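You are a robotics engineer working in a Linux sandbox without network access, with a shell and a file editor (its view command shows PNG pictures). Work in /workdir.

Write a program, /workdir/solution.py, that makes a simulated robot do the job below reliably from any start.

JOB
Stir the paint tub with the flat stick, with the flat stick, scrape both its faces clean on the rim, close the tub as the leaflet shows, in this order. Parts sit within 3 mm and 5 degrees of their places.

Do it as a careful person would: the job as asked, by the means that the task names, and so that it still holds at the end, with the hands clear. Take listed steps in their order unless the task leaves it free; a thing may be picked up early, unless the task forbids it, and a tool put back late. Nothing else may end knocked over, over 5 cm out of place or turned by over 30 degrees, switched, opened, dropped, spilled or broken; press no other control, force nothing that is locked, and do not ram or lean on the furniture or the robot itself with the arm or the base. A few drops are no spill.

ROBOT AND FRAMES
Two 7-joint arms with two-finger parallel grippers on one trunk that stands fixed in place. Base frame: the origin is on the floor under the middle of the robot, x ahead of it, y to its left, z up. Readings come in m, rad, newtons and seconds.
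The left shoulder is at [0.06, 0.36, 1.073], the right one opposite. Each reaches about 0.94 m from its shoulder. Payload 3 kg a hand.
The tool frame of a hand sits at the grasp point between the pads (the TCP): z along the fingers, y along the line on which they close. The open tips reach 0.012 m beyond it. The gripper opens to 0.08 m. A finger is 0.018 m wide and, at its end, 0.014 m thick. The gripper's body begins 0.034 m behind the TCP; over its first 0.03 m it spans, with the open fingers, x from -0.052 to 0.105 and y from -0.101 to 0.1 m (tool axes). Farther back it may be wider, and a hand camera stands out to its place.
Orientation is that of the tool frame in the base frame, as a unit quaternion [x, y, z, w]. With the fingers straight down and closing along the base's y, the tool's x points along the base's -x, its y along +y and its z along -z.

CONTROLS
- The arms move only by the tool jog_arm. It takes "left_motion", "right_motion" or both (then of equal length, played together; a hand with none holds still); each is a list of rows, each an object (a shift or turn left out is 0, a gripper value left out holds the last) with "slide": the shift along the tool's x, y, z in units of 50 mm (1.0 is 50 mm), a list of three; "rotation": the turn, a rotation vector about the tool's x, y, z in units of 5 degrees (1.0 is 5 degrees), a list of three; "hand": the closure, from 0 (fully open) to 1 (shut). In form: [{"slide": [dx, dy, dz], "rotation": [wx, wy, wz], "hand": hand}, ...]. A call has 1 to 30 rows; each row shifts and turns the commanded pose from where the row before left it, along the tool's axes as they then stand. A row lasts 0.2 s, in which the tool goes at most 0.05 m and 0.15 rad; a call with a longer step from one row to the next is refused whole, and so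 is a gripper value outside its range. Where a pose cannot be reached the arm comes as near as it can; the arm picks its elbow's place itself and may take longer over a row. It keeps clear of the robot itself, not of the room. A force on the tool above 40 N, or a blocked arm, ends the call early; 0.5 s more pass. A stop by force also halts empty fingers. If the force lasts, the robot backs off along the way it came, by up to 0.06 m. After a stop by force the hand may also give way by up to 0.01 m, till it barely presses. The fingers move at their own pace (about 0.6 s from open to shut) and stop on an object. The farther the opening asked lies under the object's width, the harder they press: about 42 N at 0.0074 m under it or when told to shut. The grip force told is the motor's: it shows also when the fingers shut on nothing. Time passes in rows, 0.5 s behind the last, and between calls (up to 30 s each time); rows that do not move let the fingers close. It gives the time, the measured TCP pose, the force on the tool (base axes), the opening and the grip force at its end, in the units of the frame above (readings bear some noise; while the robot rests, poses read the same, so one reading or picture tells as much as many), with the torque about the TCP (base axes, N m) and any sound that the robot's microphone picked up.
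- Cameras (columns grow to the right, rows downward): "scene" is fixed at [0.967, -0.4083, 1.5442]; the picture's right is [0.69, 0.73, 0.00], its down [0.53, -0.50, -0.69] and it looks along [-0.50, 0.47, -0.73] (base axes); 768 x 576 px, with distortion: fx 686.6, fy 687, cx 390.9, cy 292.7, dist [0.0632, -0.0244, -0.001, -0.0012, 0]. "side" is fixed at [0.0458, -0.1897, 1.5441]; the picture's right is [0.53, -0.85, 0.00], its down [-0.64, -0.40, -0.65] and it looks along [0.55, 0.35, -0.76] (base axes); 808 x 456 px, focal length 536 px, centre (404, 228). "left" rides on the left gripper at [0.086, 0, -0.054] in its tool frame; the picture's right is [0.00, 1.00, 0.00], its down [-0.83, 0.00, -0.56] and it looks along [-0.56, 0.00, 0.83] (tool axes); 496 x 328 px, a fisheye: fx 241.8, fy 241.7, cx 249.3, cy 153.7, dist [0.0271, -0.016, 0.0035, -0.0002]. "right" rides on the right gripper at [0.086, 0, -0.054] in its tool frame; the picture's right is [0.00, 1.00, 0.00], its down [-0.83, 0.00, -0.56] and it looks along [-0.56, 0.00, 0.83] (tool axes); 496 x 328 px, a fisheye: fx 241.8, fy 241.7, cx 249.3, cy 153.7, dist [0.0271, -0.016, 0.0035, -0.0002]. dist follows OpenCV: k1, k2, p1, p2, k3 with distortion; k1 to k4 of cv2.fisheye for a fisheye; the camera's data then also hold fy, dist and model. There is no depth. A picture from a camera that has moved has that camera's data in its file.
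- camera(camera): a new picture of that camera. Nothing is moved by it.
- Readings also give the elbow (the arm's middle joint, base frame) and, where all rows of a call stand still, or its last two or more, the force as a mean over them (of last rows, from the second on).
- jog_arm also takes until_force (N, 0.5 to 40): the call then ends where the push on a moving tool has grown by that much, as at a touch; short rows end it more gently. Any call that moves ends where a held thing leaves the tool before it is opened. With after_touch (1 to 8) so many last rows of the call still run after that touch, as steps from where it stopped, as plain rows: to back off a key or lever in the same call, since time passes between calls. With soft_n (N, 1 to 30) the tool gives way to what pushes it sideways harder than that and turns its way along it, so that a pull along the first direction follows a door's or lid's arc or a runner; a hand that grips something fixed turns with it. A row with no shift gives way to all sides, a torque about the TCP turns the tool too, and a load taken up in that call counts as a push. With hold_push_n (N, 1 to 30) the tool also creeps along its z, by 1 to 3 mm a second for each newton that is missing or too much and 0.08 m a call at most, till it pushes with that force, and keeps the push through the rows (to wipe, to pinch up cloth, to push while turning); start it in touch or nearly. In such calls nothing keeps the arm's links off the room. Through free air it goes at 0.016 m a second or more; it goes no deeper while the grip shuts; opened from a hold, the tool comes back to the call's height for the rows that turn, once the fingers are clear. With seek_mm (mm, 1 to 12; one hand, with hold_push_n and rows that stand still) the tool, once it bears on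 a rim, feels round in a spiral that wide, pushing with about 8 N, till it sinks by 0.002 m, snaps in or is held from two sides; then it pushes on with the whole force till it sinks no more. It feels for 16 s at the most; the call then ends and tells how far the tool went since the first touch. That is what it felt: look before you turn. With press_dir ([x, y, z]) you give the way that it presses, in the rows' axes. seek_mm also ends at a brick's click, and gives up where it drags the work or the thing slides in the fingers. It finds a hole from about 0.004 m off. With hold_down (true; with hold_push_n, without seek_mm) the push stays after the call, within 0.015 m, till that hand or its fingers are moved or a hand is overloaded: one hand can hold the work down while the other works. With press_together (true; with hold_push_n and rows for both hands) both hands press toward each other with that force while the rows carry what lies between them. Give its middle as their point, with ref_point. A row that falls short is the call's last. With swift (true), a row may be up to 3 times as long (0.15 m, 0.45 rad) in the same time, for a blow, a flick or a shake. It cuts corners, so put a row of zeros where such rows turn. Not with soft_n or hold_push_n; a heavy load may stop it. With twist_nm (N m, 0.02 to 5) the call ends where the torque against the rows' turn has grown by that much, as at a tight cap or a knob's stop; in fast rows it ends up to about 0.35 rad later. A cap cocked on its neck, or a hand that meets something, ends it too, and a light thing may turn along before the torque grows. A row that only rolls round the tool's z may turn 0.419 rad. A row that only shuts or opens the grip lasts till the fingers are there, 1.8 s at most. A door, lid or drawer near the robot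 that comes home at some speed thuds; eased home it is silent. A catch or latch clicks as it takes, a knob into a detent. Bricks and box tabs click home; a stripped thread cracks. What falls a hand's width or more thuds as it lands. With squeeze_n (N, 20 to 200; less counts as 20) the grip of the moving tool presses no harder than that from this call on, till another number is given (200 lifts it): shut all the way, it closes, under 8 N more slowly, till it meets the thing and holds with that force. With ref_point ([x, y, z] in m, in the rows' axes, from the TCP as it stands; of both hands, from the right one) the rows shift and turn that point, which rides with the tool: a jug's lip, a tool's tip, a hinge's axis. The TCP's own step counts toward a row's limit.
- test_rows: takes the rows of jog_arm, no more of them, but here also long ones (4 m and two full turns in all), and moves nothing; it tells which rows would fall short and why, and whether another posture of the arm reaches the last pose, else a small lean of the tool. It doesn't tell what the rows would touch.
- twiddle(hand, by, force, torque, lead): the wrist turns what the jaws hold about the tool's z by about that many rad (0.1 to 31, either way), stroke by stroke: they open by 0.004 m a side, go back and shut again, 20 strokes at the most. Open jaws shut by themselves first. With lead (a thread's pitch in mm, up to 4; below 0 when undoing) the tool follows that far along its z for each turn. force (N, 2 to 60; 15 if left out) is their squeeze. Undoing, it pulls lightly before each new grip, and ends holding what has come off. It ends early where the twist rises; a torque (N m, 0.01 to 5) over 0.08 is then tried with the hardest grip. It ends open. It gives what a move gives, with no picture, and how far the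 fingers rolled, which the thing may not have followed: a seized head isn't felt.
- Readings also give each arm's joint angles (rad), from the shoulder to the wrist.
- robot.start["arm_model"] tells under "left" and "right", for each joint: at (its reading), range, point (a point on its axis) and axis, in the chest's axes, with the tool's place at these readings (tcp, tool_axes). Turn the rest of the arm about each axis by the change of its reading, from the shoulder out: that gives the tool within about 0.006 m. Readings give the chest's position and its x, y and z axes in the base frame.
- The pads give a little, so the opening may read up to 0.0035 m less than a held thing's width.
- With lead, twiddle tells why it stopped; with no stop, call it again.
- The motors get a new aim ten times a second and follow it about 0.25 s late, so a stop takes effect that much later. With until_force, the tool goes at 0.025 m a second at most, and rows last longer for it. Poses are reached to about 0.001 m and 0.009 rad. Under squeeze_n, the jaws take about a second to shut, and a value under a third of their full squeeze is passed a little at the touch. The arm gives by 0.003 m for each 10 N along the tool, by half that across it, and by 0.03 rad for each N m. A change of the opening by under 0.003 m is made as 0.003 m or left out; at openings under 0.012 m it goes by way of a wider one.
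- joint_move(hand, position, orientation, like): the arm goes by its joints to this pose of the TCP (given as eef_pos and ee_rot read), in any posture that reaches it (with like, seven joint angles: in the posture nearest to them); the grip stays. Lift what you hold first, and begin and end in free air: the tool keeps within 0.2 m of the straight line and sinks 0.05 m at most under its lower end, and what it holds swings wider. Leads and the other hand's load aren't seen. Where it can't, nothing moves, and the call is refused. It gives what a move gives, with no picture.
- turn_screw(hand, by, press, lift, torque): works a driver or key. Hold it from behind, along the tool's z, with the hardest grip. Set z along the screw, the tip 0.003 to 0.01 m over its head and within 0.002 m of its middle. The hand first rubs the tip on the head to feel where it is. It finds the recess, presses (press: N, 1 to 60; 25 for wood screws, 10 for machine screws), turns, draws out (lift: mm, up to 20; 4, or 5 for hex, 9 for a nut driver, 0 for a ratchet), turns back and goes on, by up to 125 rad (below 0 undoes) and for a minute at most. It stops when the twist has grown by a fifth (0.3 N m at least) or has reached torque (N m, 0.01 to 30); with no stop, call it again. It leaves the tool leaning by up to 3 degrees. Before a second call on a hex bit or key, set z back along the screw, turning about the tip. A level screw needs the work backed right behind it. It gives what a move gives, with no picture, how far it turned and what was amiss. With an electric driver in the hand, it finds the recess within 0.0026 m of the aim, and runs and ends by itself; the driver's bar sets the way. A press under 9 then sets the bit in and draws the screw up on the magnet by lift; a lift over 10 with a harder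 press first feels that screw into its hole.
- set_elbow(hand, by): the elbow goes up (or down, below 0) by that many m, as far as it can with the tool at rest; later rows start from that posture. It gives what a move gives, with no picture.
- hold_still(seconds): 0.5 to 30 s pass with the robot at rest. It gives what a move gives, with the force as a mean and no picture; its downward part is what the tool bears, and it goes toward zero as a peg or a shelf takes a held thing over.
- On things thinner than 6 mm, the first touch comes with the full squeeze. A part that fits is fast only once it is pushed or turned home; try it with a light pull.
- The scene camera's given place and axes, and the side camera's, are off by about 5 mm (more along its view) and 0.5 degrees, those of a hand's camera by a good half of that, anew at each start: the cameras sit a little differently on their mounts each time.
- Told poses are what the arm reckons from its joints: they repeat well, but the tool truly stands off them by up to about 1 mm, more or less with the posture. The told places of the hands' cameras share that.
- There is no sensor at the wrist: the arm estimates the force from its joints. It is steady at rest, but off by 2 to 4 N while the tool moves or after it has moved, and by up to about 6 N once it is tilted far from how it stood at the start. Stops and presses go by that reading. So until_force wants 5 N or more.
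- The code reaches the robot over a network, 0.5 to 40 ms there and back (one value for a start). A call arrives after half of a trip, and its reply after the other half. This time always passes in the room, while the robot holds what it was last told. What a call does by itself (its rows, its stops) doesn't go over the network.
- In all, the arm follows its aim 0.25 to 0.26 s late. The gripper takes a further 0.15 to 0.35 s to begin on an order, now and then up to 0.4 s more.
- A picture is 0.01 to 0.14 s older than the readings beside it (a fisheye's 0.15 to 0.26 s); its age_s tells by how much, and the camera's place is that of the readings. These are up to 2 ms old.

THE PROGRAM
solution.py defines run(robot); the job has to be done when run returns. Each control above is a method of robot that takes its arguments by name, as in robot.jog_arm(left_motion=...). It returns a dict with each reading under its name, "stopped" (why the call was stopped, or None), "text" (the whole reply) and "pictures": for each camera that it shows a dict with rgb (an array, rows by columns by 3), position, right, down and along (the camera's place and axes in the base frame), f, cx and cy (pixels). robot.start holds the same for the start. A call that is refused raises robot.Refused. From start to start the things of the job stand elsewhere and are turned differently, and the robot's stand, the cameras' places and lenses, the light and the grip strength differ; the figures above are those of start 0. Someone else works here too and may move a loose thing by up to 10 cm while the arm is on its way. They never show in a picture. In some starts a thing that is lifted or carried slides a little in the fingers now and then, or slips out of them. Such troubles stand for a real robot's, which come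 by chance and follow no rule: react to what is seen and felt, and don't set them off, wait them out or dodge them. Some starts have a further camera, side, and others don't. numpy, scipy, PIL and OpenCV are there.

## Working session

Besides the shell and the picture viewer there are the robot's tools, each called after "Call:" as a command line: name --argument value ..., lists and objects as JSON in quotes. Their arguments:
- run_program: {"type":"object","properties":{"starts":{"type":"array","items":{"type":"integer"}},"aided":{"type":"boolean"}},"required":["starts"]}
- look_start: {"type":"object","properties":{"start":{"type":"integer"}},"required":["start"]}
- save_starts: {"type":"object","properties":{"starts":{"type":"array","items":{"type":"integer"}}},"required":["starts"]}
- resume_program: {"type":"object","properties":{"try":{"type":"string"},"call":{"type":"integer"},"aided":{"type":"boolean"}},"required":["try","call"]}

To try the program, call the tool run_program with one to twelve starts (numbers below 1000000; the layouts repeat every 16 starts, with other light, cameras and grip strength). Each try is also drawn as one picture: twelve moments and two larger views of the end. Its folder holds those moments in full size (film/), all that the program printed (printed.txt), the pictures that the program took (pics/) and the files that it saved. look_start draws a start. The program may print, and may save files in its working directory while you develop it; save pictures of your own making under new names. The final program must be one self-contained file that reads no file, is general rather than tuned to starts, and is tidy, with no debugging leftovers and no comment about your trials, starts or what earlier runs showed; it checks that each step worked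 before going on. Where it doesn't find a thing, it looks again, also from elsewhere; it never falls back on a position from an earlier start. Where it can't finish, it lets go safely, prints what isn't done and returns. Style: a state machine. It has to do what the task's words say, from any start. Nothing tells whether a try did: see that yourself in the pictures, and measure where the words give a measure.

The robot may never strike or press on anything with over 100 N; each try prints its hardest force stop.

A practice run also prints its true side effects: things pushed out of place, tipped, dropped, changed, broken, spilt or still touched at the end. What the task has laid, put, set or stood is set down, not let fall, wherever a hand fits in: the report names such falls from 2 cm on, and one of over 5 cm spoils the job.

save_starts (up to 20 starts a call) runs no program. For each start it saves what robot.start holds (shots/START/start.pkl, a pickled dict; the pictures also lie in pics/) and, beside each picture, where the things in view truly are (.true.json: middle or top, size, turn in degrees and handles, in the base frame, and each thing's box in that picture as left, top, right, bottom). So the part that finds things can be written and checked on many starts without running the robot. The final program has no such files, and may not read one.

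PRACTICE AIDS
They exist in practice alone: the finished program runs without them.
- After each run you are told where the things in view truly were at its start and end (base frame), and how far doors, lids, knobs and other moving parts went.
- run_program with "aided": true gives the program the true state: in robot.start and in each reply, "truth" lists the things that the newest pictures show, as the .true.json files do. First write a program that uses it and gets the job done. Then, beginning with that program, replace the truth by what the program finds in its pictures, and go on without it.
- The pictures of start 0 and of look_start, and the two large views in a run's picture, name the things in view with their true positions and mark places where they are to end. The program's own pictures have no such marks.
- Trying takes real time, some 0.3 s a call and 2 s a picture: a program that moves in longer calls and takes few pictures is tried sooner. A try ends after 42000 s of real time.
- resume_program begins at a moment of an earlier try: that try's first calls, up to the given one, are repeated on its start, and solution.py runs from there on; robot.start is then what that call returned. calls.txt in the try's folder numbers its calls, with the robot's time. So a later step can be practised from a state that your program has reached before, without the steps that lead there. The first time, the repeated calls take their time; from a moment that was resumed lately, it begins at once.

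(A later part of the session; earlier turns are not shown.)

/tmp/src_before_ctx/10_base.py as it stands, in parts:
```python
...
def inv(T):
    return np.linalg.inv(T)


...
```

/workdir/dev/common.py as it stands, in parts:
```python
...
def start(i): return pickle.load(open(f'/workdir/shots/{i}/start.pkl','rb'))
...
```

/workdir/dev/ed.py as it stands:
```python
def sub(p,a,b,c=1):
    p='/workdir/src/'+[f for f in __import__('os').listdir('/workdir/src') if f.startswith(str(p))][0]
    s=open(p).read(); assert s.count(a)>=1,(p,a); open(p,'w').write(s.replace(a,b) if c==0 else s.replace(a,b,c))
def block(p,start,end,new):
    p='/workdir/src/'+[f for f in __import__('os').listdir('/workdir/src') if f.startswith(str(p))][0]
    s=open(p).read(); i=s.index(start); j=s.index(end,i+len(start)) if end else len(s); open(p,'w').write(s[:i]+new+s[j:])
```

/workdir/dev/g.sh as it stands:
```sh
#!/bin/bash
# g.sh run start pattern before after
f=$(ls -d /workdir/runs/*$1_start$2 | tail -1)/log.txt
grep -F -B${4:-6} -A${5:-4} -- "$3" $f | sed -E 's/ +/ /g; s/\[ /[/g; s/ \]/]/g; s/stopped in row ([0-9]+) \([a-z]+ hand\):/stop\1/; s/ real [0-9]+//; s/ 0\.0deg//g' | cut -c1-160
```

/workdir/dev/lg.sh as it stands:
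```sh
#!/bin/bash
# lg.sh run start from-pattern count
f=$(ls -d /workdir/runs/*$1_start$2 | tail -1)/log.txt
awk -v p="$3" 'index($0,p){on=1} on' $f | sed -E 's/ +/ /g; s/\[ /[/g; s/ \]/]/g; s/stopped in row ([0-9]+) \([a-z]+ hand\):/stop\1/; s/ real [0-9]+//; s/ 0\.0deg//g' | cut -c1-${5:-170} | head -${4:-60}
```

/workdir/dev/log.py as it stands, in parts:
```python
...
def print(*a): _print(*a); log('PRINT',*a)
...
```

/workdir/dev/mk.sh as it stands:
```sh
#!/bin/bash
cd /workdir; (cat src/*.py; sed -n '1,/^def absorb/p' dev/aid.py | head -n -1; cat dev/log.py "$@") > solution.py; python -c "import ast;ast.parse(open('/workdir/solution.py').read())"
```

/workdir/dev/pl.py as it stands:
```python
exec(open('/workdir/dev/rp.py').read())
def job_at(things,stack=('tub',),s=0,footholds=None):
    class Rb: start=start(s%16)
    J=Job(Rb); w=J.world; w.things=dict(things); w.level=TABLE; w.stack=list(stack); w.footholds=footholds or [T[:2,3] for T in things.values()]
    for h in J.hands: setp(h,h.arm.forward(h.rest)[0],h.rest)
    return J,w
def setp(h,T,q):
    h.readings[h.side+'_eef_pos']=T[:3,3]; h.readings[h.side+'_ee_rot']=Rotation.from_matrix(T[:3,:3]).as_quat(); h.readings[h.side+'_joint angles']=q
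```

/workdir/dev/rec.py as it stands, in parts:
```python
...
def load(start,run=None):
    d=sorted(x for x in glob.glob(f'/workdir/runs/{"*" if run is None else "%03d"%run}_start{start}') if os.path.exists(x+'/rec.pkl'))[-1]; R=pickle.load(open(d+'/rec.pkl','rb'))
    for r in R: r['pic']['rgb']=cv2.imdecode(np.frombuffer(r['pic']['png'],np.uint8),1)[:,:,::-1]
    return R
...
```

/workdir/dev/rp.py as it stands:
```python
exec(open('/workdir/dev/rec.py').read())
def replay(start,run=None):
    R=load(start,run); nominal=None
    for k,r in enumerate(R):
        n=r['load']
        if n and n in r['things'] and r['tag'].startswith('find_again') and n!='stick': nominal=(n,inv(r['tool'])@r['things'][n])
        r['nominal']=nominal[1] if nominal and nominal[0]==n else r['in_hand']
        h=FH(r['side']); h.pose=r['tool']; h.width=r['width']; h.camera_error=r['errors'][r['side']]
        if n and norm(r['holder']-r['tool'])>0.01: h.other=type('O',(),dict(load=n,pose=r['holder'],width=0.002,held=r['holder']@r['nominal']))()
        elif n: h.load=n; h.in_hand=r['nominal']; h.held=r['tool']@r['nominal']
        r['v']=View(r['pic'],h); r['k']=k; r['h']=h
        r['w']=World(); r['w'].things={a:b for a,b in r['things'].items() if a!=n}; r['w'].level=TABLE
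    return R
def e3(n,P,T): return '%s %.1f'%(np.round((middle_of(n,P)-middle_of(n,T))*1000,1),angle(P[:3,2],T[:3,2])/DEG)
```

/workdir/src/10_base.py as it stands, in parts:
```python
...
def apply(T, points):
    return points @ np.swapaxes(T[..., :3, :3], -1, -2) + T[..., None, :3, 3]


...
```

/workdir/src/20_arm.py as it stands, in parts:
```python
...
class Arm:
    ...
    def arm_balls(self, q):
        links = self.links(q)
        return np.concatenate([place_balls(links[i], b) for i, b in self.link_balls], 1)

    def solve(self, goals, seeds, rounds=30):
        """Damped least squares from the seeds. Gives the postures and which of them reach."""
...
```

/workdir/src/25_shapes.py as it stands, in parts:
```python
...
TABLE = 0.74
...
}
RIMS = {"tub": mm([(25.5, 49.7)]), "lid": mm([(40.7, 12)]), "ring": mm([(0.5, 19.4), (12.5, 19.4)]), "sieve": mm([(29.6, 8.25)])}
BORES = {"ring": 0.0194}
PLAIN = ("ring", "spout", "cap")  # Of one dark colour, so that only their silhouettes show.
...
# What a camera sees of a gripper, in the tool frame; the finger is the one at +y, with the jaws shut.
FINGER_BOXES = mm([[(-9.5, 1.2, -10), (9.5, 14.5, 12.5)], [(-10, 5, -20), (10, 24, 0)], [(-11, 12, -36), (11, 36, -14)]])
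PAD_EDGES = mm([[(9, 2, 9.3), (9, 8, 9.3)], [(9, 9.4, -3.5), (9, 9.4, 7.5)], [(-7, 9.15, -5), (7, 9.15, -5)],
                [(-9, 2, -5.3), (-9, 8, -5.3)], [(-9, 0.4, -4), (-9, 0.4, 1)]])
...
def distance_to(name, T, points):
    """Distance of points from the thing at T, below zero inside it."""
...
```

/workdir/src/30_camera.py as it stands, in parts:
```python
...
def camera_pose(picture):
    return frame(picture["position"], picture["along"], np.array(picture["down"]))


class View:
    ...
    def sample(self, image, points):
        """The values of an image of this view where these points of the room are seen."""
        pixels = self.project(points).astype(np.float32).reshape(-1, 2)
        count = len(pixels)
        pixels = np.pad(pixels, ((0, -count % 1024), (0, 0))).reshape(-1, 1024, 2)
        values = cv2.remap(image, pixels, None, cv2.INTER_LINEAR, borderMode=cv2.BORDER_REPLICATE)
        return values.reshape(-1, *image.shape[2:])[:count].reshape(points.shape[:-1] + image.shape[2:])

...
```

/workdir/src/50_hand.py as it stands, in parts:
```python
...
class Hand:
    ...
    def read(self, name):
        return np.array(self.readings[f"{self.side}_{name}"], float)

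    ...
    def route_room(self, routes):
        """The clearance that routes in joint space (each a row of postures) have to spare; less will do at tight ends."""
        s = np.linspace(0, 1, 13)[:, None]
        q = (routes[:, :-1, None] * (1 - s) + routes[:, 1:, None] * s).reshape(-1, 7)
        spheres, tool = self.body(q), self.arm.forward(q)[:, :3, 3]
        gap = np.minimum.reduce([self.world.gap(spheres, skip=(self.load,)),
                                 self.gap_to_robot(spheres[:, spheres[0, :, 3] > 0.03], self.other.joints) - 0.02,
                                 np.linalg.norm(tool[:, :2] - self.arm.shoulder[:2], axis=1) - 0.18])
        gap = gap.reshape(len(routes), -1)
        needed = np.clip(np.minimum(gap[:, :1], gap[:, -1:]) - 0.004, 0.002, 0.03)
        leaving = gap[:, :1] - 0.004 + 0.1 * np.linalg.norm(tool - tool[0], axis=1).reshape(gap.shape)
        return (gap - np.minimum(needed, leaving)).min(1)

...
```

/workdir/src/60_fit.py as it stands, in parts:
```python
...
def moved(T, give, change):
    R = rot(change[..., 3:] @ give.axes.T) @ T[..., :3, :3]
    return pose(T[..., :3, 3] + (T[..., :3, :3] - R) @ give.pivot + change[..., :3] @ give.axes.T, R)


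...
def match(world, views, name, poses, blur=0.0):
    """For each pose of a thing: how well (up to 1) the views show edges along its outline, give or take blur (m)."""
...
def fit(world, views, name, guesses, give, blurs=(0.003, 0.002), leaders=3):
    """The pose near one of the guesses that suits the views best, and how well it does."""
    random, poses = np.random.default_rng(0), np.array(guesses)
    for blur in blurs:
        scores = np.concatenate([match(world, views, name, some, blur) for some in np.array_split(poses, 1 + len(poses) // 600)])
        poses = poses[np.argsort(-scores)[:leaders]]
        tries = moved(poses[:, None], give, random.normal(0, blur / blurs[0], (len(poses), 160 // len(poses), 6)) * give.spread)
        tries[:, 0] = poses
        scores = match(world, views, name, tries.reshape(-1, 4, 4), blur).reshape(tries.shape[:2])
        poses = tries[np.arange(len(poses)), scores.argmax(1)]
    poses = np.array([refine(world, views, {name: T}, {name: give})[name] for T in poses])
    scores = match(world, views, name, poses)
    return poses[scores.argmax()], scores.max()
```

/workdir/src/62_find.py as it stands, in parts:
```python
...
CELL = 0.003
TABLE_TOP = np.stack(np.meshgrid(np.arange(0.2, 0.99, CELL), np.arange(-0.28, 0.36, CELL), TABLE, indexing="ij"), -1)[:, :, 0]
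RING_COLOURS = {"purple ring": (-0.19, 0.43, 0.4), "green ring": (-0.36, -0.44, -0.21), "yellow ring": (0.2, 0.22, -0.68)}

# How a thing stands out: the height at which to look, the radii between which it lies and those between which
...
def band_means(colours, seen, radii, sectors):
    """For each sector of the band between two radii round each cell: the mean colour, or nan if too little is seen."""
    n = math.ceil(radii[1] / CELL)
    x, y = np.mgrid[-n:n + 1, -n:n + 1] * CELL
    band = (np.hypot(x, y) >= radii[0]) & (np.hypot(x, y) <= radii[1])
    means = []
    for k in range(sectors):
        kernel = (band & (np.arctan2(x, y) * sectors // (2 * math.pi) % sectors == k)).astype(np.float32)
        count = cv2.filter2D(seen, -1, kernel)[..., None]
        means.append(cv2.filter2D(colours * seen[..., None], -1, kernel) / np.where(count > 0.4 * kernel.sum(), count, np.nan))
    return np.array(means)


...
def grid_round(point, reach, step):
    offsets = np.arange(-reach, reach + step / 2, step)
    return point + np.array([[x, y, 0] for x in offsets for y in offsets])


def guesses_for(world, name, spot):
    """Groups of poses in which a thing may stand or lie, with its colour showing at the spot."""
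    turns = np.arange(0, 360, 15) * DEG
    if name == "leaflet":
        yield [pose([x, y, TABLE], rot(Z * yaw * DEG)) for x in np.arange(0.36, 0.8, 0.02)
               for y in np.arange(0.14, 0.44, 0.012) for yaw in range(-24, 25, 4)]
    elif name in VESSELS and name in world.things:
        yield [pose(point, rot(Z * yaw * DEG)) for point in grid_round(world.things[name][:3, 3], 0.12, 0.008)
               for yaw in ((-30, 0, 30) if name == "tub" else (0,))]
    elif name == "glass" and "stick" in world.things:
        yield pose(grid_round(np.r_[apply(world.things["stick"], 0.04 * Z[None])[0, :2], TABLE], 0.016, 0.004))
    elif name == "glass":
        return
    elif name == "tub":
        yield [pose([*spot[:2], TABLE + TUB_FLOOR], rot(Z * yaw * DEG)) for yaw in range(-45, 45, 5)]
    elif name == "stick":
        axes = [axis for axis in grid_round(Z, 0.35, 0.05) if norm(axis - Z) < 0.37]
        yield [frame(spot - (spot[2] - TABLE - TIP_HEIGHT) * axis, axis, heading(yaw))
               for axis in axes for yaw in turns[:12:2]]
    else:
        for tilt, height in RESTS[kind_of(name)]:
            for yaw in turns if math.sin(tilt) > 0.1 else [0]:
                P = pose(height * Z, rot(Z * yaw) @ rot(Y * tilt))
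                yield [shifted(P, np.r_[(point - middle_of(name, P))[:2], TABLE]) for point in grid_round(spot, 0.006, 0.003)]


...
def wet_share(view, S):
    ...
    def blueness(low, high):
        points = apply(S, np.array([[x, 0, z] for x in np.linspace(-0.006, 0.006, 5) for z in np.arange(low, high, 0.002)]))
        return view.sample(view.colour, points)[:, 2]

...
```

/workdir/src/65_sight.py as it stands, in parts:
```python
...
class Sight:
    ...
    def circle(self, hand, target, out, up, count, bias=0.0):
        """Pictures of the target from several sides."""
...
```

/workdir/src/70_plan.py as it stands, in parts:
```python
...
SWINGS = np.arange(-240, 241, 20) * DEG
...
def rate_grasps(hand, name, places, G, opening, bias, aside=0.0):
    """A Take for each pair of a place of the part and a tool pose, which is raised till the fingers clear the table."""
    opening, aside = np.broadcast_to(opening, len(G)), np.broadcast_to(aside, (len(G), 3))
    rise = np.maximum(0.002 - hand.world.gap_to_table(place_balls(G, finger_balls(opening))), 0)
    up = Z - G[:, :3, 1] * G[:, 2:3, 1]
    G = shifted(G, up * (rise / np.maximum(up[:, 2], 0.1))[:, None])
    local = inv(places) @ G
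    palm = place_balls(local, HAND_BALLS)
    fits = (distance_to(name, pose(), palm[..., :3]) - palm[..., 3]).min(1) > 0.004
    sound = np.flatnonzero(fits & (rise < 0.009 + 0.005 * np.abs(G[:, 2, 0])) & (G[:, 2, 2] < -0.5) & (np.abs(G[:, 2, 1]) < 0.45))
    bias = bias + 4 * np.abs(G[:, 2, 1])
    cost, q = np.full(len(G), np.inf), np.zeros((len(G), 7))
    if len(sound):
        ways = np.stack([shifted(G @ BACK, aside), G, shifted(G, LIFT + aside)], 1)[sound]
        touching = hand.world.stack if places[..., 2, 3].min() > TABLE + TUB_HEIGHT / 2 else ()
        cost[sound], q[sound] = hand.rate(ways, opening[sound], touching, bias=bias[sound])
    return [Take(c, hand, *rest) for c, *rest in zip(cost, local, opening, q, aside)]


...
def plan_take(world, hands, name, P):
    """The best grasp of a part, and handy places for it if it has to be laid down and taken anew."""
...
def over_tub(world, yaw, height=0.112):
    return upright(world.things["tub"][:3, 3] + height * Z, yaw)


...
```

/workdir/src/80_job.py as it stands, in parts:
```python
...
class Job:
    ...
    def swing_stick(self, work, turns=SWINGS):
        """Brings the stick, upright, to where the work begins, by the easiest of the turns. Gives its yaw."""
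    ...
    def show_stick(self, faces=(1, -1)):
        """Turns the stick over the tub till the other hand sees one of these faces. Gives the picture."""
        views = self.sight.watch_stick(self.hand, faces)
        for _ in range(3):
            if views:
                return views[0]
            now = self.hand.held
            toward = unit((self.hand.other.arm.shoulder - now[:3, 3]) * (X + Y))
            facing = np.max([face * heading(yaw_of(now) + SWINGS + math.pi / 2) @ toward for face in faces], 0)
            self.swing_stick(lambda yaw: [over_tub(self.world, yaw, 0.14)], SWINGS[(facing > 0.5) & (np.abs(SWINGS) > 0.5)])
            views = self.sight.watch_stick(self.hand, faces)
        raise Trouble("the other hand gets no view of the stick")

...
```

```bash
cd /workdir && python - <<'E'
exec(open('dev/ed.py').read())
sub(25,'''(12.5, 19.4)]), "sieve"''','''(12.5, 19.4)]),
        "sieve"''')
sub(25,'''(10, 24, 0)], [(-11''','''(10, 24, 0)],
                   [(-11''')
sub(50,'''"""The clearance that routes in joint space (each a row of postures) have to spare; less will do at tight ends."""''','''"""The clearance that routes (each a row of postures) have to spare; less will do at tight ends."""''')
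sub(60,'''        scores = np.concatenate([match(world, views, name, some, blur) for some in np.array_split(poses, 1 + len(poses) // 600)])
''','''        scores = np.concatenate([match(world, views, name, some, blur)
                                 for some in np.array_split(poses, 1 + len(poses) // 600)])
''')
sub(60,'''        tries = moved(poses[:, None], give, random.normal(0, blur / blurs[0], (len(poses), 160 // len(poses), 6)) * give.spread)
''','''        changes = random.normal(0, blur / blurs[0], (len(poses), 160 // len(poses), 6))
        tries = moved(poses[:, None], give, changes * give.spread)
''')
sub(62,'''TABLE_TOP = np.stack(np.meshgrid(np.arange(0.2, 0.99, CELL), np.arange(-0.28, 0.36, CELL), TABLE, indexing="ij"), -1)[:, :, 0]''','''TABLE_TOP = np.array([[(x, y, TABLE) for y in np.arange(-0.28, 0.36, CELL)] for x in np.arange(0.2, 0.99, CELL)])''')
sub(62,'''(-0.36, -0.44, -0.21), "yellow''','''(-0.36, -0.44, -0.21),
                "yellow''')
sub(62,'''        means.append(cv2.filter2D(colours * seen[..., None], -1, kernel) / np.where(count > 0.4 * kernel.sum(), count, np.nan))
''','''        count[count <= 0.4 * kernel.sum()] = np.nan
        means.append(cv2.filter2D(colours * seen[..., None], -1, kernel) / count)
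''')
sub(62,'''[:2], TABLE]) for point in grid_round(spot, 0.006, 0.003)]''','''[:2], TABLE])
                       for point in grid_round(spot, 0.006, 0.003)]''')
sub(62,'''        points = apply(S, np.array([[x, 0, z] for x in np.linspace(-0.006, 0.006, 5) for z in np.arange(low, high, 0.002)]))
        return view.sample(view.colour, points)[:, 2]''','''        points = np.array([[x, 0, z] for x in np.linspace(-0.006, 0.006, 5) for z in np.arange(low, high, 0.002)])
        return view.sample(view.colour, apply(S, points))[:, 2]''')
sub(70,'''    sound = np.flatnonzero(fits & (rise < 0.009 + 0.005 * np.abs(G[:, 2, 0])) & (G[:, 2, 2] < -0.5) & (np.abs(G[:, 2, 1]) < 0.45))
''','''    from_above = (G[:, 2, 2] < -0.5) & (np.abs(G[:, 2, 1]) < 0.45)
    sound = np.flatnonzero(fits & from_above & (rise < 0.009 + 0.005 * np.abs(G[:, 2, 0])))
''')
sub(80,'''            self.swing_stick(lambda yaw: [over_tub(self.world, yaw, 0.14)], SWINGS[(facing > 0.5) & (np.abs(SWINGS) > 0.5)])
''','''            turns = SWINGS[(facing > 0.5) & (np.abs(SWINGS) > 0.5)]
            self.swing_stick(lambda yaw: [over_tub(self.world, yaw, 0.14)], turns)
''')
E
awk 'length>120' src/*.py | wc -l; dev/mk.sh; rm -rf bak/src_ctx7; cp -r src bak/src_ctx7
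```

```text
0
```

Call:
run_program --starts '[81,82,83,84,85,86,87,88]' --aided false

```text
start 81: the program ran to its end; ended at 691 s after 450 calls; force stops 0; side effects: none; picture: runs/036_start81/film.png
truly, at the start (base frame, m): flat stick middle [0.61, 0.157, 0.849], turned -89.0 degrees; paint tub middle [0.51, 0.018, 0.786], turned 0.0 degrees; purple ring middle [0.426, 0.146, 0.746], turned 44.0 degrees; sieve middle [0.66, -0.087, 0.755], turned -91.0 degrees; tub lid middle [0.349, -0.099, 0.76], turned -83.0 degrees; spout middle [0.807, -0.066, 0.76], turned 177.0 degrees; spout cap middle [0.773, 0.062, 0.748], turned 60.0 degrees; leaflet middle [0.451, 0.318, 0.873], turned 5.0 degrees; drip glass middle [0.61, 0.14, 0.79], turned 1.0 degrees
truly, at the end (base frame, m): flat stick middle [0.609, 0.157, 0.845], turned -85.0 degrees; paint tub middle [0.51, 0.018, 0.786], turned 0.0 degrees; purple ring middle [0.51, 0.018, 0.836], turned 19.0 degrees; sieve middle [0.51, 0.018, 0.852], turned -74.0 degrees; tub lid middle [0.51, 0.018, 0.839], turned -49.0 degrees; spout middle [0.51, 0.018, 0.873], turned -75.0 degrees; spout cap middle [0.51, 0.018, 0.894], turned -150.0 degrees
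The paint is stirred, the stick is scraped and the tub is closed.

start 82: the program ran to its end; ended at 896 s after 550 calls; force stops 0; side effects: none; picture: runs/036_start82/film.png
truly, at the start (base frame, m): flat stick middle [0.797, 0.105, 0.849], turned -73.0 degrees; paint tub middle [0.66, 0.068, 0.786], turned 0.0 degrees; purple ring middle [0.779, -0.059, 0.746], turned 153.0 degrees; sieve middle [0.667, -0.057, 0.755], turned -94.0 degrees; tub lid middle [0.466, -0.066, 0.76], turned 112.0 degrees; spout middle [0.511, 0.087, 0.76], turned 61.0 degrees; spout cap middle [0.545, 0.163, 0.748], turned -99.0 degrees; leaflet middle [0.674, 0.381, 0.873], turned 12.0 degrees; yellow ring middle [0.475, 0.183, 0.746], turned 0.0 degrees; green ring middle [0.435, 0.103, 0.746], turned 0.0 degrees
truly, at the end (base frame, m): flat stick middle [0.795, 0.105, 0.846], turned -68.0 degrees; paint tub middle [0.661, 0.068, 0.786], turned 0.0 degrees; purple ring middle [0.661, 0.068, 0.836], turned 169.0 degrees; sieve middle [0.661, 0.067, 0.852], turned -76.0 degrees; tub lid middle [0.661, 0.068, 0.839], turned 139.0 degrees; spout middle [0.661, 0.068, 0.873], turned 121.0 degrees; spout cap middle [0.661, 0.068, 0.894], turned 144.0 degrees
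The paint is stirred, the stick is scraped and the tub is closed.

start 83: the program ran to its end; ended at 1068 s after 709 calls; force stops 0; side effects: none; picture: runs/036_start83/film.png
truly, at the start (base frame, m): flat stick middle [0.681, 0.022, 0.849], turned -122.0 degrees; paint tub middle [0.51, 0.018, 0.786], turned 0.0 degrees; purple ring middle [0.617, 0.128, 0.746], turned 34.0 degrees; sieve middle [0.808, 0.065, 0.755], turned -97.0 degrees; tub lid middle [0.342, -0.081, 0.76], turned 127.0 degrees; spout middle [0.543, -0.125, 0.76], turned 156.0 degrees; spout cap middle [0.729, -0.057, 0.748], turned -135.0 degrees; leaflet middle [0.458, 0.346, 0.873], turned -5.0 degrees; drip glass middle [0.672, 0.007, 0.79], turned -32.0 degrees
truly, at the end (base frame, m): flat stick middle [0.682, 0.018, 0.845], turned -127.0 degrees; paint tub middle [0.511, 0.018, 0.786], turned 0.0 degrees; purple ring middle [0.51, 0.018, 0.836], turned 34.0 degrees; sieve middle [0.83, 0.126, 0.755], turned -101.0 degrees; tub lid middle [0.511, 0.018, 0.839], turned 127.0 degrees; spout middle [0.543, -0.125, 0.76], turned 156.0 degrees; spout cap middle [0.729, -0.057, 0.748], turned -135.0 degrees
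Trying again: the sieve is not where it was.
Trying again: the left hand did not get the sieve.
Trying again: the left hand did not get the sieve.
Trying again: the left hand did not get the sieve.
Trying again: the left hand did not get the sieve.
Trying again: the left hand met something on its way to the sieve.
Trying again: the left hand did not get the sieve.
Trying again: the left hand did not get the sieve.
Not done: fit the sieve, fit the spout, fit the cap

start 84: the program ran to its end; ended at 722 s after 460 calls; force stops 0; side effects: none; picture: runs/036_start84/film.png
truly, at the start (base frame, m): flat stick middle [0.793, 0.121, 0.849], turned -89.0 degrees; paint tub middle [0.61, 0.118, 0.786], turned 0.0 degrees; purple ring middle [0.549, 0.231, 0.746], turned 130.0 degrees; sieve middle [0.615, 0.002, 0.755], turned -155.0 degrees; tub lid middle [0.415, -0.008, 0.76], turned -122.0 degrees; spout middle [0.81, 0.01, 0.76], turned -135.0 degrees; spout cap middle [0.575, -0.062, 0.748], turned -178.0 degrees; yellow ring middle [0.425, 0.233, 0.746], turned 0.0 degrees; leaflet middle [0.591, 0.434, 0.873], turned 1.0 degrees; green ring middle [0.385, 0.153, 0.746], turned 0.0 degrees; drip glass middle [0.793, 0.104, 0.79], turned 1.0 degrees
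truly, at the end (base frame, m): flat stick middle [0.792, 0.121, 0.845], turned -85.0 degrees; paint tub middle [0.611, 0.118, 0.786], turned -1.0 degrees; purple ring middle [0.611, 0.118, 0.836], turned 120.0 degrees; sieve middle [0.611, 0.118, 0.852], turned -140.0 degrees; tub lid middle [0.611, 0.118, 0.839], turned -104.0 degrees; spout middle [0.611, 0.118, 0.873], turned -165.0 degrees; spout cap middle [0.611, 0.118, 0.894], turned 105.0 degrees
The paint is stirred, the stick is scraped and the tub is closed.

start 85: the program ran to its end; ended at 814 s after 517 calls; force stops 0; side effects: none; picture: runs/036_start85/film.png
truly, at the start (base frame, m): flat stick middle [0.647, -0.044, 0.849], turned -93.0 degrees; paint tub middle [0.51, 0.018, 0.786], turned 0.0 degrees; purple ring middle [0.389, -0.043, 0.746], turned 96.0 degrees; sieve middle [0.735, 0.012, 0.755], turned 51.0 degrees; tub lid middle [0.529, -0.123, 0.76], turned 87.0 degrees; spout middle [0.816, -0.049, 0.76], turned -123.0 degrees; spout cap middle [0.428, 0.114, 0.748], turned 17.0 degrees; leaflet middle [0.558, 0.335, 0.873], turned 15.0 degrees; drip glass middle [0.646, -0.062, 0.79], turned -3.0 degrees
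truly, at the end (base frame, m): flat stick middle [0.646, -0.045, 0.845], turned -89.0 degrees; paint tub middle [0.51, 0.019, 0.786], turned 0.0 degrees; purple ring middle [0.511, 0.019, 0.836], turned 116.0 degrees; sieve middle [0.51, 0.019, 0.852], turned 67.0 degrees; tub lid middle [0.51, 0.019, 0.839], turned 94.0 degrees; spout middle [0.51, 0.019, 0.873], turned -103.0 degrees; spout cap middle [0.51, 0.019, 0.894], turned 115.0 degrees
The paint is stirred, the stick is scraped and the tub is closed.

start 86: the program ran to its end; ended at 905 s after 582 calls; force stops 0; side effects: none; picture: runs/036_start86/film.png
truly, at the start (base frame, m): flat stick middle [0.785, 0.066, 0.849], turned -84.0 degrees; paint tub middle [0.61, 0.018, 0.786], turned 0.0 degrees; purple ring middle [0.473, 0.012, 0.746], turned -171.0 degrees; sieve middle [0.549, 0.163, 0.755], turned -96.0 degrees; tub lid middle [0.563, -0.122, 0.76], turned -63.0 degrees; spout middle [0.778, -0.113, 0.76], turned 31.0 degrees; spout cap middle [0.775, 0.164, 0.748], turned 142.0 degrees; leaflet middle [0.564, 0.309, 0.873], turned 2.0 degrees; yellow ring middle [0.425, 0.133, 0.746], turned 0.0 degrees; green ring middle [0.385, 0.053, 0.746], turned 0.0 degrees
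truly, at the end (base frame, m): flat stick middle [0.785, 0.066, 0.846], turned -85.0 degrees; paint tub middle [0.611, 0.018, 0.786], turned 0.0 degrees; purple ring middle [0.611, 0.018, 0.836], turned -169.0 degrees; sieve middle [0.611, 0.018, 0.852], turned -110.0 degrees; tub lid middle [0.611, 0.018, 0.839], turned -67.0 degrees; spout middle [0.611, 0.018, 0.873], turned 97.0 degrees; spout cap middle [0.611, 0.018, 0.894], turned 96.0 degrees
Trying again: the lid is not where it was.
The paint is stirred, the stick is scraped and the tub is closed.

start 87: the program ran to its end; ended at 950 s after 641 calls; force stops 0; side effects: none; picture: runs/036_start87/film.png
truly, at the start (base frame, m): flat stick middle [0.672, 0.07, 0.849], turned -61.0 degrees; paint tub middle [0.56, 0.118, 0.786], turned 0.0 degrees; purple ring middle [0.469, 0.233, 0.746], turned 56.0 degrees; sieve middle [0.568, 0.242, 0.755], turned 176.0 degrees; tub lid middle [0.42, 0.04, 0.76], turned 0.0 degrees; spout middle [0.641, 0.248, 0.76], turned -46.0 degrees; spout cap middle [0.575, -0.042, 0.748], turned -149.0 degrees; leaflet middle [0.563, 0.429, 0.873], turned 2.0 degrees; drip glass middle [0.68, 0.054, 0.79], turned 29.0 degrees; yellow ring middle [0.375, 0.233, 0.746], turned 0.0 degrees
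truly, at the end (base frame, m): flat stick middle [0.672, 0.07, 0.846], turned -60.0 degrees; paint tub middle [0.56, 0.119, 0.786], turned 0.0 degrees; purple ring middle [0.56, 0.119, 0.836], turned -4.0 degrees; sieve middle [0.561, 0.119, 0.852], turned 147.0 degrees; tub lid middle [0.56, 0.119, 0.839], turned 26.0 degrees; spout middle [0.56, 0.119, 0.873], turned 81.0 degrees; spout cap middle [0.56, 0.119, 0.894], turned -57.0 degrees
Trying again: the right hand fell short by 0.020 m.
Trying again: the cap is not seen where it was.
The paint is stirred, the stick is scraped and the tub is closed.

start 88: the program ran to its end; ended at 830 s after 530 calls; force stops 0; side effects: none; picture: runs/036_start88/film.png
truly, at the start (base frame, m): flat stick middle [0.775, 0.228, 0.849], turned -70.0 degrees; paint tub middle [0.66, 0.118, 0.786], turned 0.0 degrees; purple ring middle [0.562, 0.223, 0.746], turned 123.0 degrees; sieve middle [0.817, 0.046, 0.755], turned -10.0 degrees; tub lid middle [0.565, -0.058, 0.76], turned 39.0 degrees; spout middle [0.695, 0.206, 0.76], turned -159.0 degrees; spout cap middle [0.698, -0.045, 0.748], turned 19.0 degrees; leaflet middle [0.662, 0.434, 0.873], turned 12.0 degrees; yellow ring middle [0.475, 0.233, 0.746], turned 0.0 degrees; drip glass middle [0.781, 0.212, 0.79], turned 20.0 degrees; green ring middle [0.435, 0.153, 0.746], turned 0.0 degrees
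truly, at the end (base frame, m): flat stick middle [0.775, 0.228, 0.846], turned -68.0 degrees; paint tub middle [0.66, 0.118, 0.786], turned -1.0 degrees; purple ring middle [0.66, 0.118, 0.836], turned 110.0 degrees; sieve middle [0.66, 0.118, 0.852], turned -8.0 degrees; tub lid middle [0.66, 0.118, 0.839], turned 65.0 degrees; spout middle [0.66, 0.118, 0.873], turned -117.0 degrees; spout cap middle [0.66, 0.118, 0.894], turned -120.0 degrees
The paint is stirred, the stick is scraped and the tub is closed.
```

```bash
cd /workdir && grep -c -i "leant\|leans" runs/036_*/log.txt | tr '\n' ' '; echo; dev/lg.sh 036 83 "the sieve is not where" 44 | grep -v "^>"; echo ======; dev/g.sh 036 87 "fell short" 14 30
```

```text
runs/036_start81/log.txt:0 runs/036_start82/log.txt:0 runs/036_start83/log.txt:33 runs/036_start84/log.txt:0 runs/036_start85/log.txt:0 runs/036_start86/log.txt:0 runs/036_start87/log.txt:0 runs/036_start88/log.txt:0 
PRINT Trying again: the sieve is not where it was.
 fit #85-87 tub 0.50 [0.5089 0.0188 0.746] 
 fit #85-87 glass 0.50 [0.6722 0.0063 0.74] 
 fit #85-90 sieve 0.57 [0.8304 0.1259 0.74] 
 fit #91-92 sieve 0.64 [0.8298 0.1257 0.74] 
 take left cost 0.13 lean 10 skew 0 roll 0 
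 settle #93 sieve 0.55 moved [-0.2 0.1 0.] 
 settle #94 sieve 0.64 moved [0.2 0. 0.] 
 l t 771.0 [0.8348 0.1261 0.7869] F [0. 0. -0.8] w 0.044 ['the left forearm leant on something, up to 32 N', 'hardest press of base, trunk or arm so far: 32 N']
 l t 771.9 [0.8365 0.1258 0.7875] F [-0.3 0. -1.1] w 0.044 stop1 the arm was blocked ['the left forearm leant on something, up to 44 N', 'hardest press of base, trunk or 
 l t 772.8 [0.836 0.1272 0.7876] F [0.2 -0.5 -1.2] w 0.044 ['the left forearm leant on something, up to 28 N', 'hardest press of base, trunk or arm so far: 43 N', 'stops 
 l t 773.7 [0.836 0.1273 0.7858] F [0.3 -1.2 -1.2] w 0.044 stop2 the arm was blocked ['the left forearm leant on something, up to 36 N', 'hardest press of base, trunk or 
 l t 775.3 [0.8361 0.1274 0.786] F [0.4 -1.3 -1.] w 0.0 ['hardest press of base, trunk or arm so far: 43 N', 'stops so far: 2']
 l t 776.6 [0.8361 0.1274 0.7861] F [0.4 -1.3 -1.] w 0.0442 ['hardest press of base, trunk or arm so far: 43 N', 'stops so far: 2']
PRINT Trying again: the left hand did not get the sieve.
 l t 777.6 [0.8362 0.1274 0.7862] F [0.3 -1.3 -1.] w 0.0582 ['hardest press of base, trunk or arm so far: 43 N', 'stops so far: 2']
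 l t 779.1 [0.8266 0.1316 0.8351] F [1. -1.3 -1.5] w 0.0582 ['hardest press of base, trunk or arm so far: 43 N', 'stops so far: 2']
 l t 782.6 [0.8266 0.1315 0.8348] F [0.9 -1.3 -1.3] w 0.0582 ['hardest press of base, trunk or arm so far: 43 N', 'stops so far: 2']
 l t 783.9 [0.8267 0.1312 0.916] F [0.6 -0.8 -0.1] w 0.0582 ['hardest press of base, trunk or arm so far: 43 N', 'stops so far: 2']
 l t 786.4 [0.6049 0.0299 1.0264] F [0.2 -0.3 -0.2] w 0.0582 ['hardest press of base, trunk or arm so far: 43 N', 'stops so far: 2']
 l t 788.9 [0.3883 0.0844 1.091] F [-0.6 -0.1 0.9] w 0.0582 ['hardest press of base, trunk or arm so far: 43 N', 'stops so far: 2']
 l t 789.9 [0.3885 0.0841 1.0909] F [-0.7 -0.2 0.9] w 0.0582 ['hardest press of base, trunk or arm so far: 43 N', 'stops so far: 2']
 l t 791.5 [0.563 0.0844 1.0913] F [-1.7 -2.2 2.4] w 0.0582 ['hardest press of base, trunk or arm so far: 43 N', 'stops so far: 2']
 l t 792.5 [0.5622 0.0838 1.091] F [-1.3 -1.8 2.1] w 0.0582 ['hardest press of base, trunk or arm so far: 43 N', 'stops so far: 2']
 l t 794.1 [0.7333 0.0865 1.0902] F [-0.4 -1.4 0.6] w 0.0582 ['hardest press of base, trunk or arm so far: 43 N', 'stops so far: 2']
 l t 795.1 [0.733 0.0861 1.0904] F [-0.4 -1.1 1.1] w 0.0582 ['hardest press of base, trunk or arm so far: 43 N', 'stops so far: 2']
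 fit #95-97 tub 0.51 [0.5091 0.0186 0.746] 
 fit #95-97 glass 0.49 [0.6716 0.0042 0.74] 
 l t 797.5 [0.8043 0.1285 0.9683] F [0.3 -1.4 -1.3] w 0.0582 ['hardest press of base, trunk or arm so far: 43 N', 'stops so far: 2']
 l t 798.6 [0.8053 0.1285 0.8297] F [0.5 -1.2 1.] w 0.0582 ['hardest press of base, trunk or arm so far: 43 N', 'stops so far: 2']
 l t 799.6 [0.805 0.1286 0.8285] F [0.3 -1.2 1.1] w 0.0582 ['hardest press of base, trunk or arm so far: 43 N', 'stops so far: 2']
 l t 803.2 [0.8198 0.1028 0.8283] F [-0.2 -0.1 -0.2] w 0.0582 ['hardest press of base, trunk or arm so far: 43 N', 'stops so far: 2']
 l t 804.2 [0.8198 0.1028 0.8283] F [-0.2 -0.4 0.] w 0.0582 ['hardest press of base, trunk or arm so far: 43 N', 'stops so far: 2']
 fit #98-99 sieve 0.55 [0.8298 0.1258 0.74] 
 take left cost 0.08 lean 10 skew 0 roll 0 
 l t 807.3 [0.8197 0.1028 0.8283] F [-0.2 -0.4 0.] w 0.0442 ['hardest press of base, trunk or arm so far: 43 N', 'stops so far: 2']
 l t 808.9 [0.8216 0.1278 0.8235] F [-0.4 -0.4 0.5] w 0.0442 ['hardest press of base, trunk or arm so far: 43 N', 'stops so far: 2']
 l t 809.9 [0.8217 0.1277 0.8234] F [-0.5 -0.4 0.4] w 0.0442 ['hardest press of base, trunk or arm so far: 43 N', 'stops so far: 2']
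======
 settle #15 stick 0.68 moved [0.1 -0.2 0.] 
 width 0.0018 grip 34.8
> stir ['stir the paint'] t 133.4
 fit #16 stick 0.85 [0.6792 0.0529 0.8606] 
 stick grip [-0.8 0. 172.] lean 1.0 
 settle #17 tub 0.50 moved [-0.9 1.7 0.] 
 pale_share 0.000
> scrape ['scrape the stick'] t 199.8
 fit #19 stick 0.79 [0.5586 0.1196 0.8585] 
 stick grip [-1.1 0. 172.] lean 1.0 
 settle #20 tub 0.54 moved [-0.2 -1.1 0.] 
> scrape ['scrape the stick'] t 227.6
 r t 231.7 [0.4925 -0.0265 1.181] F [-1.2 -0.8 1.4] w 0.0799 ['right hand out of reach, approached as far as the arm can: row 10 (row 10: the arm would meet the
 r t 232.5 [0.4925 -0.0267 1.1811] F [-1.3 -0.8 1.5] w 0.0799 ['right hand out of reach, approached as far as the arm can: row 1 (row 1: the arm would meet the 
PRINT Trying again: the right hand fell short by 0.020 m.
> recover ['scrape the stick'] t 232.5
> scrape ['scrape the stick'] t 236.2
 fit #21 stick 0.83 [0.5592 0.1188 0.8596] 
 stick grip [-1.7 0. 172.] lean 0.9 
 settle #22 tub 0.48 moved [-0.6 -1.9 0.] 
> scrape ['scrape the stick'] t 270.2
 fit #23 stick 0.81 [0.5567 0.1167 0.8585] 
 stick grip [-1.6 0. 172.] lean 1.0 
 settle #24 tub 0.43 moved [0.5 -1.5 0.] 
> scrape ['scrape the stick'] t 293.7
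 fit #25 stick 0.82 [0.5566 0.1151 0.8584] 
 stick grip [-1.7 0. 172.] lean 0.8 
 settle #26 tub 0.45 moved [-0.6 0.8 0.] 
> scrape ['scrape the stick'] t 316.6
 fit #27 stick 0.83 [0.557 0.1156 0.8579] 
 stick grip [-1.5 0. 172.] lean 0.8 
 settle #28 tub 0.49 moved [0.4 0.8 0.] 
> scrape ['scrape the stick'] t 339.4
 fit #29 stick 0.81 [0.5572 0.1166 0.8586] 
 stick grip [-1.6 0. 172.] lean 1.0 
 settle #30 tub 0.47 moved [-0.9 -0.7 0.] 
> scrape ['scrape the stick'] t 362.3
> check_stick ['scrape the stick'] t 362.3
 fit #31 stick 0.83 [0.5563 0.1162 0.858] 
 stick grip [-1.6 0. 172.] lean 0.9 
 wet_share 0.000
 stick grip [-1.6 0. 172.] lean 0.9 NO VIEW
 fit #32 stick 0.78 [0.5555 0.1163 0.8858] 
 stick grip [-0.9 0. 172.] lean 1.1 
 wet_share 0.000
```

```bash
cd /workdir && ls runs/036_start83 runs/036_start83/film | head -40; cat > /tmp/t8.py <<'E'
exec(open('/workdir/dev/pl.py').read())
R=load(83,36); J,w=job_at(R[94]['things'],['tub','lid','purple ring'],83); P=w.things.pop('sieve')
t,h=plan_take(w,J.hands,'sieve',P); a=t.hand.arm; print(t.cost,t.posture)
q=a.solve((P@t.grasp)[None],[t.posture])[0]; print(q,'\n',P@t.grasp); B=a.arm_balls(q)[0]
for b in B: print(b,{n:round(float(distance_to(n,T,b[None,:3])[0]-b[3]),3) for n,T in w.things.items() if n in('leaflet','stick')})
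print(w.things['leaflet'])
E
python /tmp/t8.py; grep -n "77[0-9]\.[0-9] s" runs/036_start83/calls.txt | head
```

```text
runs/036_start83:
calls.txt
film
film.png
log.txt
pics
printed.txt
rec.pkl
solution.py

runs/036_start83/film:
00_0s.png
01_43s.png
02_100s.png
03_140s.png
04_209s.png
05_264s.png
06_366s.png
07_453s.png
08_625s.png
09_857s.png
10_951s.png
11_1068s.png
0.10807930730519774 [ 0.4794  1.0867 -0.3391  1.0851  0.507   0.9029 -0.8598]
[[ 0.4568  1.2228 -0.3211  0.9572  0.512   0.8863 -0.8418]] 
 [[-0.6131  0.7825  0.1081  0.8297]
 [ 0.7707  0.6226 -0.1359  0.1258]
 [-0.1736  0.     -0.9848  0.774 ]
 [ 0.      0.      0.      1.    ]]
[0.14   0.3207 1.1052 0.07  ] {'leaflet': 0.053, 'stick': 0.555}
[0.22   0.2813 1.1376 0.07  ] {'leaflet': 0.097, 'stick': 0.48}
[0.3    0.242  1.1699 0.07  ] {'leaflet': 0.141, 'stick': 0.412}
[0.3443 0.1911 1.0907 0.062 ] {'leaflet': 0.155, 'stick': 0.331}
[0.3798 0.29   1.1234 0.062 ] {'leaflet': 0.079, 'stick': 0.361}
[0.7199 0.1583 0.9677 0.066 ] {'leaflet': 0.097, 'stick': 0.037}
[0.5776 0.1793 1.0583 0.06  ] {'leaflet': 0.136, 'stick': 0.14}
[0.519  0.188  1.0957 0.06  ] {'leaflet': 0.149, 'stick': 0.201}
[0.4605 0.1967 1.133  0.06  ] {'leaflet': 0.162, 'stick': 0.265}
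[0.725  0.2374 0.9574 0.052 ] {'leaflet': 0.036, 'stick': 0.126}
[0.6748 0.2449 0.9893 0.052 ] {'leaflet': 0.047, 'stick': 0.137}
[0.6233 0.2325 1.0239 0.052 ] {'leaflet': 0.077, 'stick': 0.149}
[[ 0.9968  0.0806  0.      0.4504]
 [-0.0806  0.9968  0.      0.2517]
 [ 0.      0.      1.      0.74  ]
 [ 0.      0.      0.      1.    ]]
484:484 771.0 s jog_arm
485:485 771.9 s jog_arm
486:486 772.8 s jog_arm
487:487 773.7 s jog_arm
488:488 775.3 s jog_arm
489:489 776.6 s jog_arm
490:490 777.6 s jog_arm
491:491 779.1 s jog_arm
```

View /workdir/runs/036_start83/film.png

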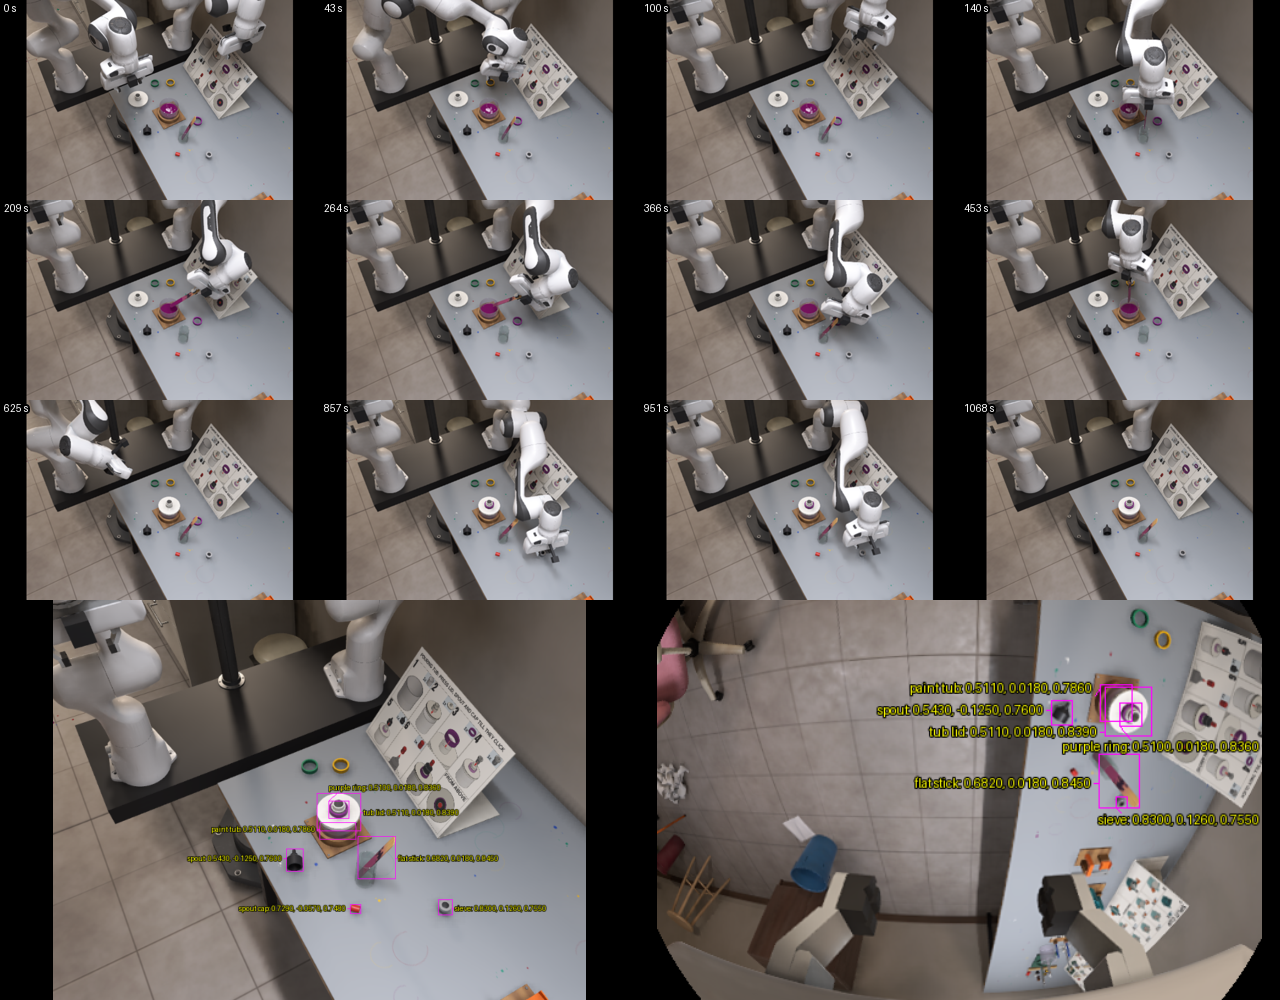

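```bash
cd /workdir && cat >> /tmp/t8.py <<'E'
st=start(3)['pictures']['scene']; print({k:v for k,v in st.items() if k!='rgb'})
im=cv2.imread('/workdir/runs/036_start83/film/10_951s.png'); im0=cv2.imread('/workdir/runs/036_start83/film/09_857s.png'); print(im.shape)
C=camera_pose(st); k=im.shape[1]/st['rgb'].shape[1]
im=cv2.resize(im,None,fx=2,fy=2,interpolation=cv2.INTER_CUBIC); im0=cv2.resize(im0,None,fx=2,fy=2,interpolation=cv2.INTER_CUBIC); k*=2
for b in B:
    c=apply(inv(C),b[None,:3])[0]; cv2.circle(im,(int(k*(st['cx']+st['f']*c[0]/c[2])),int(k*(st['cy']+st['f']*c[1]/c[2]))),int(k*st['f']*b[3]/c[2]),(0,255,0),1)
h,w_=im.shape[:2]; cv2.imwrite('/workdir/my/m.png',np.hstack([x[:int(h*.9),int(w_*.35):int(w_*.9)] for x in (im0,im)]))
for s in ('left','right'):
    m=start(3)['arm_model'][s]; print(s,np.round(m['at'],2),np.round(m['axis'],2).tolist(),np.round(m['point'],3).tolist())
E
python /tmp/t8.py | tail -4 | cut -c1-600; grep -A3 "leant" runs/036_start83/log.txt | grep -o "t [0-9.]* \[[^]]*\].*leant[^']*" | sed -E 's/ F .*\[.the/ the/' | sed -n '5,20p'
```

```text
{'position': array([ 1.0986, -0.3317,  1.5544]), 'right': array([0.4218, 0.9067, 0.    ]), 'down': array([ 0.6449, -0.3001, -0.7029]), 'along': array([-0.6373,  0.2965, -0.7113]), 'f': 731.4, 'cx': 390.9, 'cy': 292.7, 'fy': 731.7, 'dist': array([ 0.0632, -0.0244, -0.001 , -0.0012,  0.    ]), 'model': 'radial', 'age_s': 0.026}
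(400, 640, 3)
left [ 0.08 -0.24  0.08  2.15  0.02  1.23  0.16] [[0.0, 0.0, -1.0], [0.08, 1.0, 0.0], [0.23, -0.02, -0.97], [0.16, 0.99, 0.02], [-0.93, 0.15, 0.33], [0.16, 0.99, 0.0], [-0.0, 0.0, 1.0]] [[0.06, 0.36, 0.0], [0.06, 0.36, 0.0], [-0.014, 0.366, 0.307], [0.065, 0.353, 0.326], [0.45, 0.29, 0.276], [0.45, 0.29, 0.276], [0.536, 0.277, 0.169]]
right [ 0.13  0.05  0.09  1.87 -0.    1.22  0.22] [[0.0, 0.0, 1.0], [-0.13, 0.99, 0.0], [0.05, 0.01, 1.0], [-0.22, 0.98, 0.0], [0.92, 0.2, -0.35], [-0.22, 0.98, 0.0], [-0.0, 0.0, -1.0]] [[0.06, -0.36, 0.0], [0.06, -0.36, 0.0], [0.076, -0.358, 0.316], [0.156, -0.34, 0.311], [0.536, -0.256, 0.256], [0.536, -0.256, 0.256], [0.622, -0.236, 0.148]]
t 814.2 [0.8359 0.1269 0.79  ] the left forearm leant on something, up to 38 N
t 815.0 [0.8372 0.1264 0.7901] the left forearm leant on something, up to 45 N
t 815.9 [0.8365 0.1266 0.7908] the left forearm leant on something, up to 32 N
t 816.8 [0.8378 0.1262 0.7907] the left forearm leant on something, up to 46 N
t 818.4 [0.8376 0.1262 0.7905] the left forearm leant on something, up to 7 N
t 856.9 [0.8353 0.1266 0.7882] the left forearm leant on something, up to 36 N
t 857.8 [0.8373 0.1264 0.7888] the left forearm leant on something, up to 45 N
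t 858.7 [0.8354 0.1267 0.7892] the left forearm leant on something, up to 30 N
t 859.7 [0.8374 0.1267 0.7885] the left forearm leant on something, up to 46 N
t 861.3 [0.8362 0.1263 0.7886] the left forearm leant on something, up to 7 N
t 900.1 [0.8343 0.1266 0.787 ] the left forearm leant on something, up to 31 N
t 901.0 [0.8358 0.1259 0.7877] the left forearm leant on something, up to 44 N
t 901.9 [0.8357 0.1267 0.7879] the left forearm leant on something, up to 28 N
t 902.9 [0.8375 0.126  0.7893] the left forearm leant on something, up to 47 N
t 904.5 [0.8376 0.1264 0.7889] the left forearm leant on something, up to 10 N
t 905.8 [0.8365 0.126  0.7883] the left forearm leant on something, up to 7 N
```

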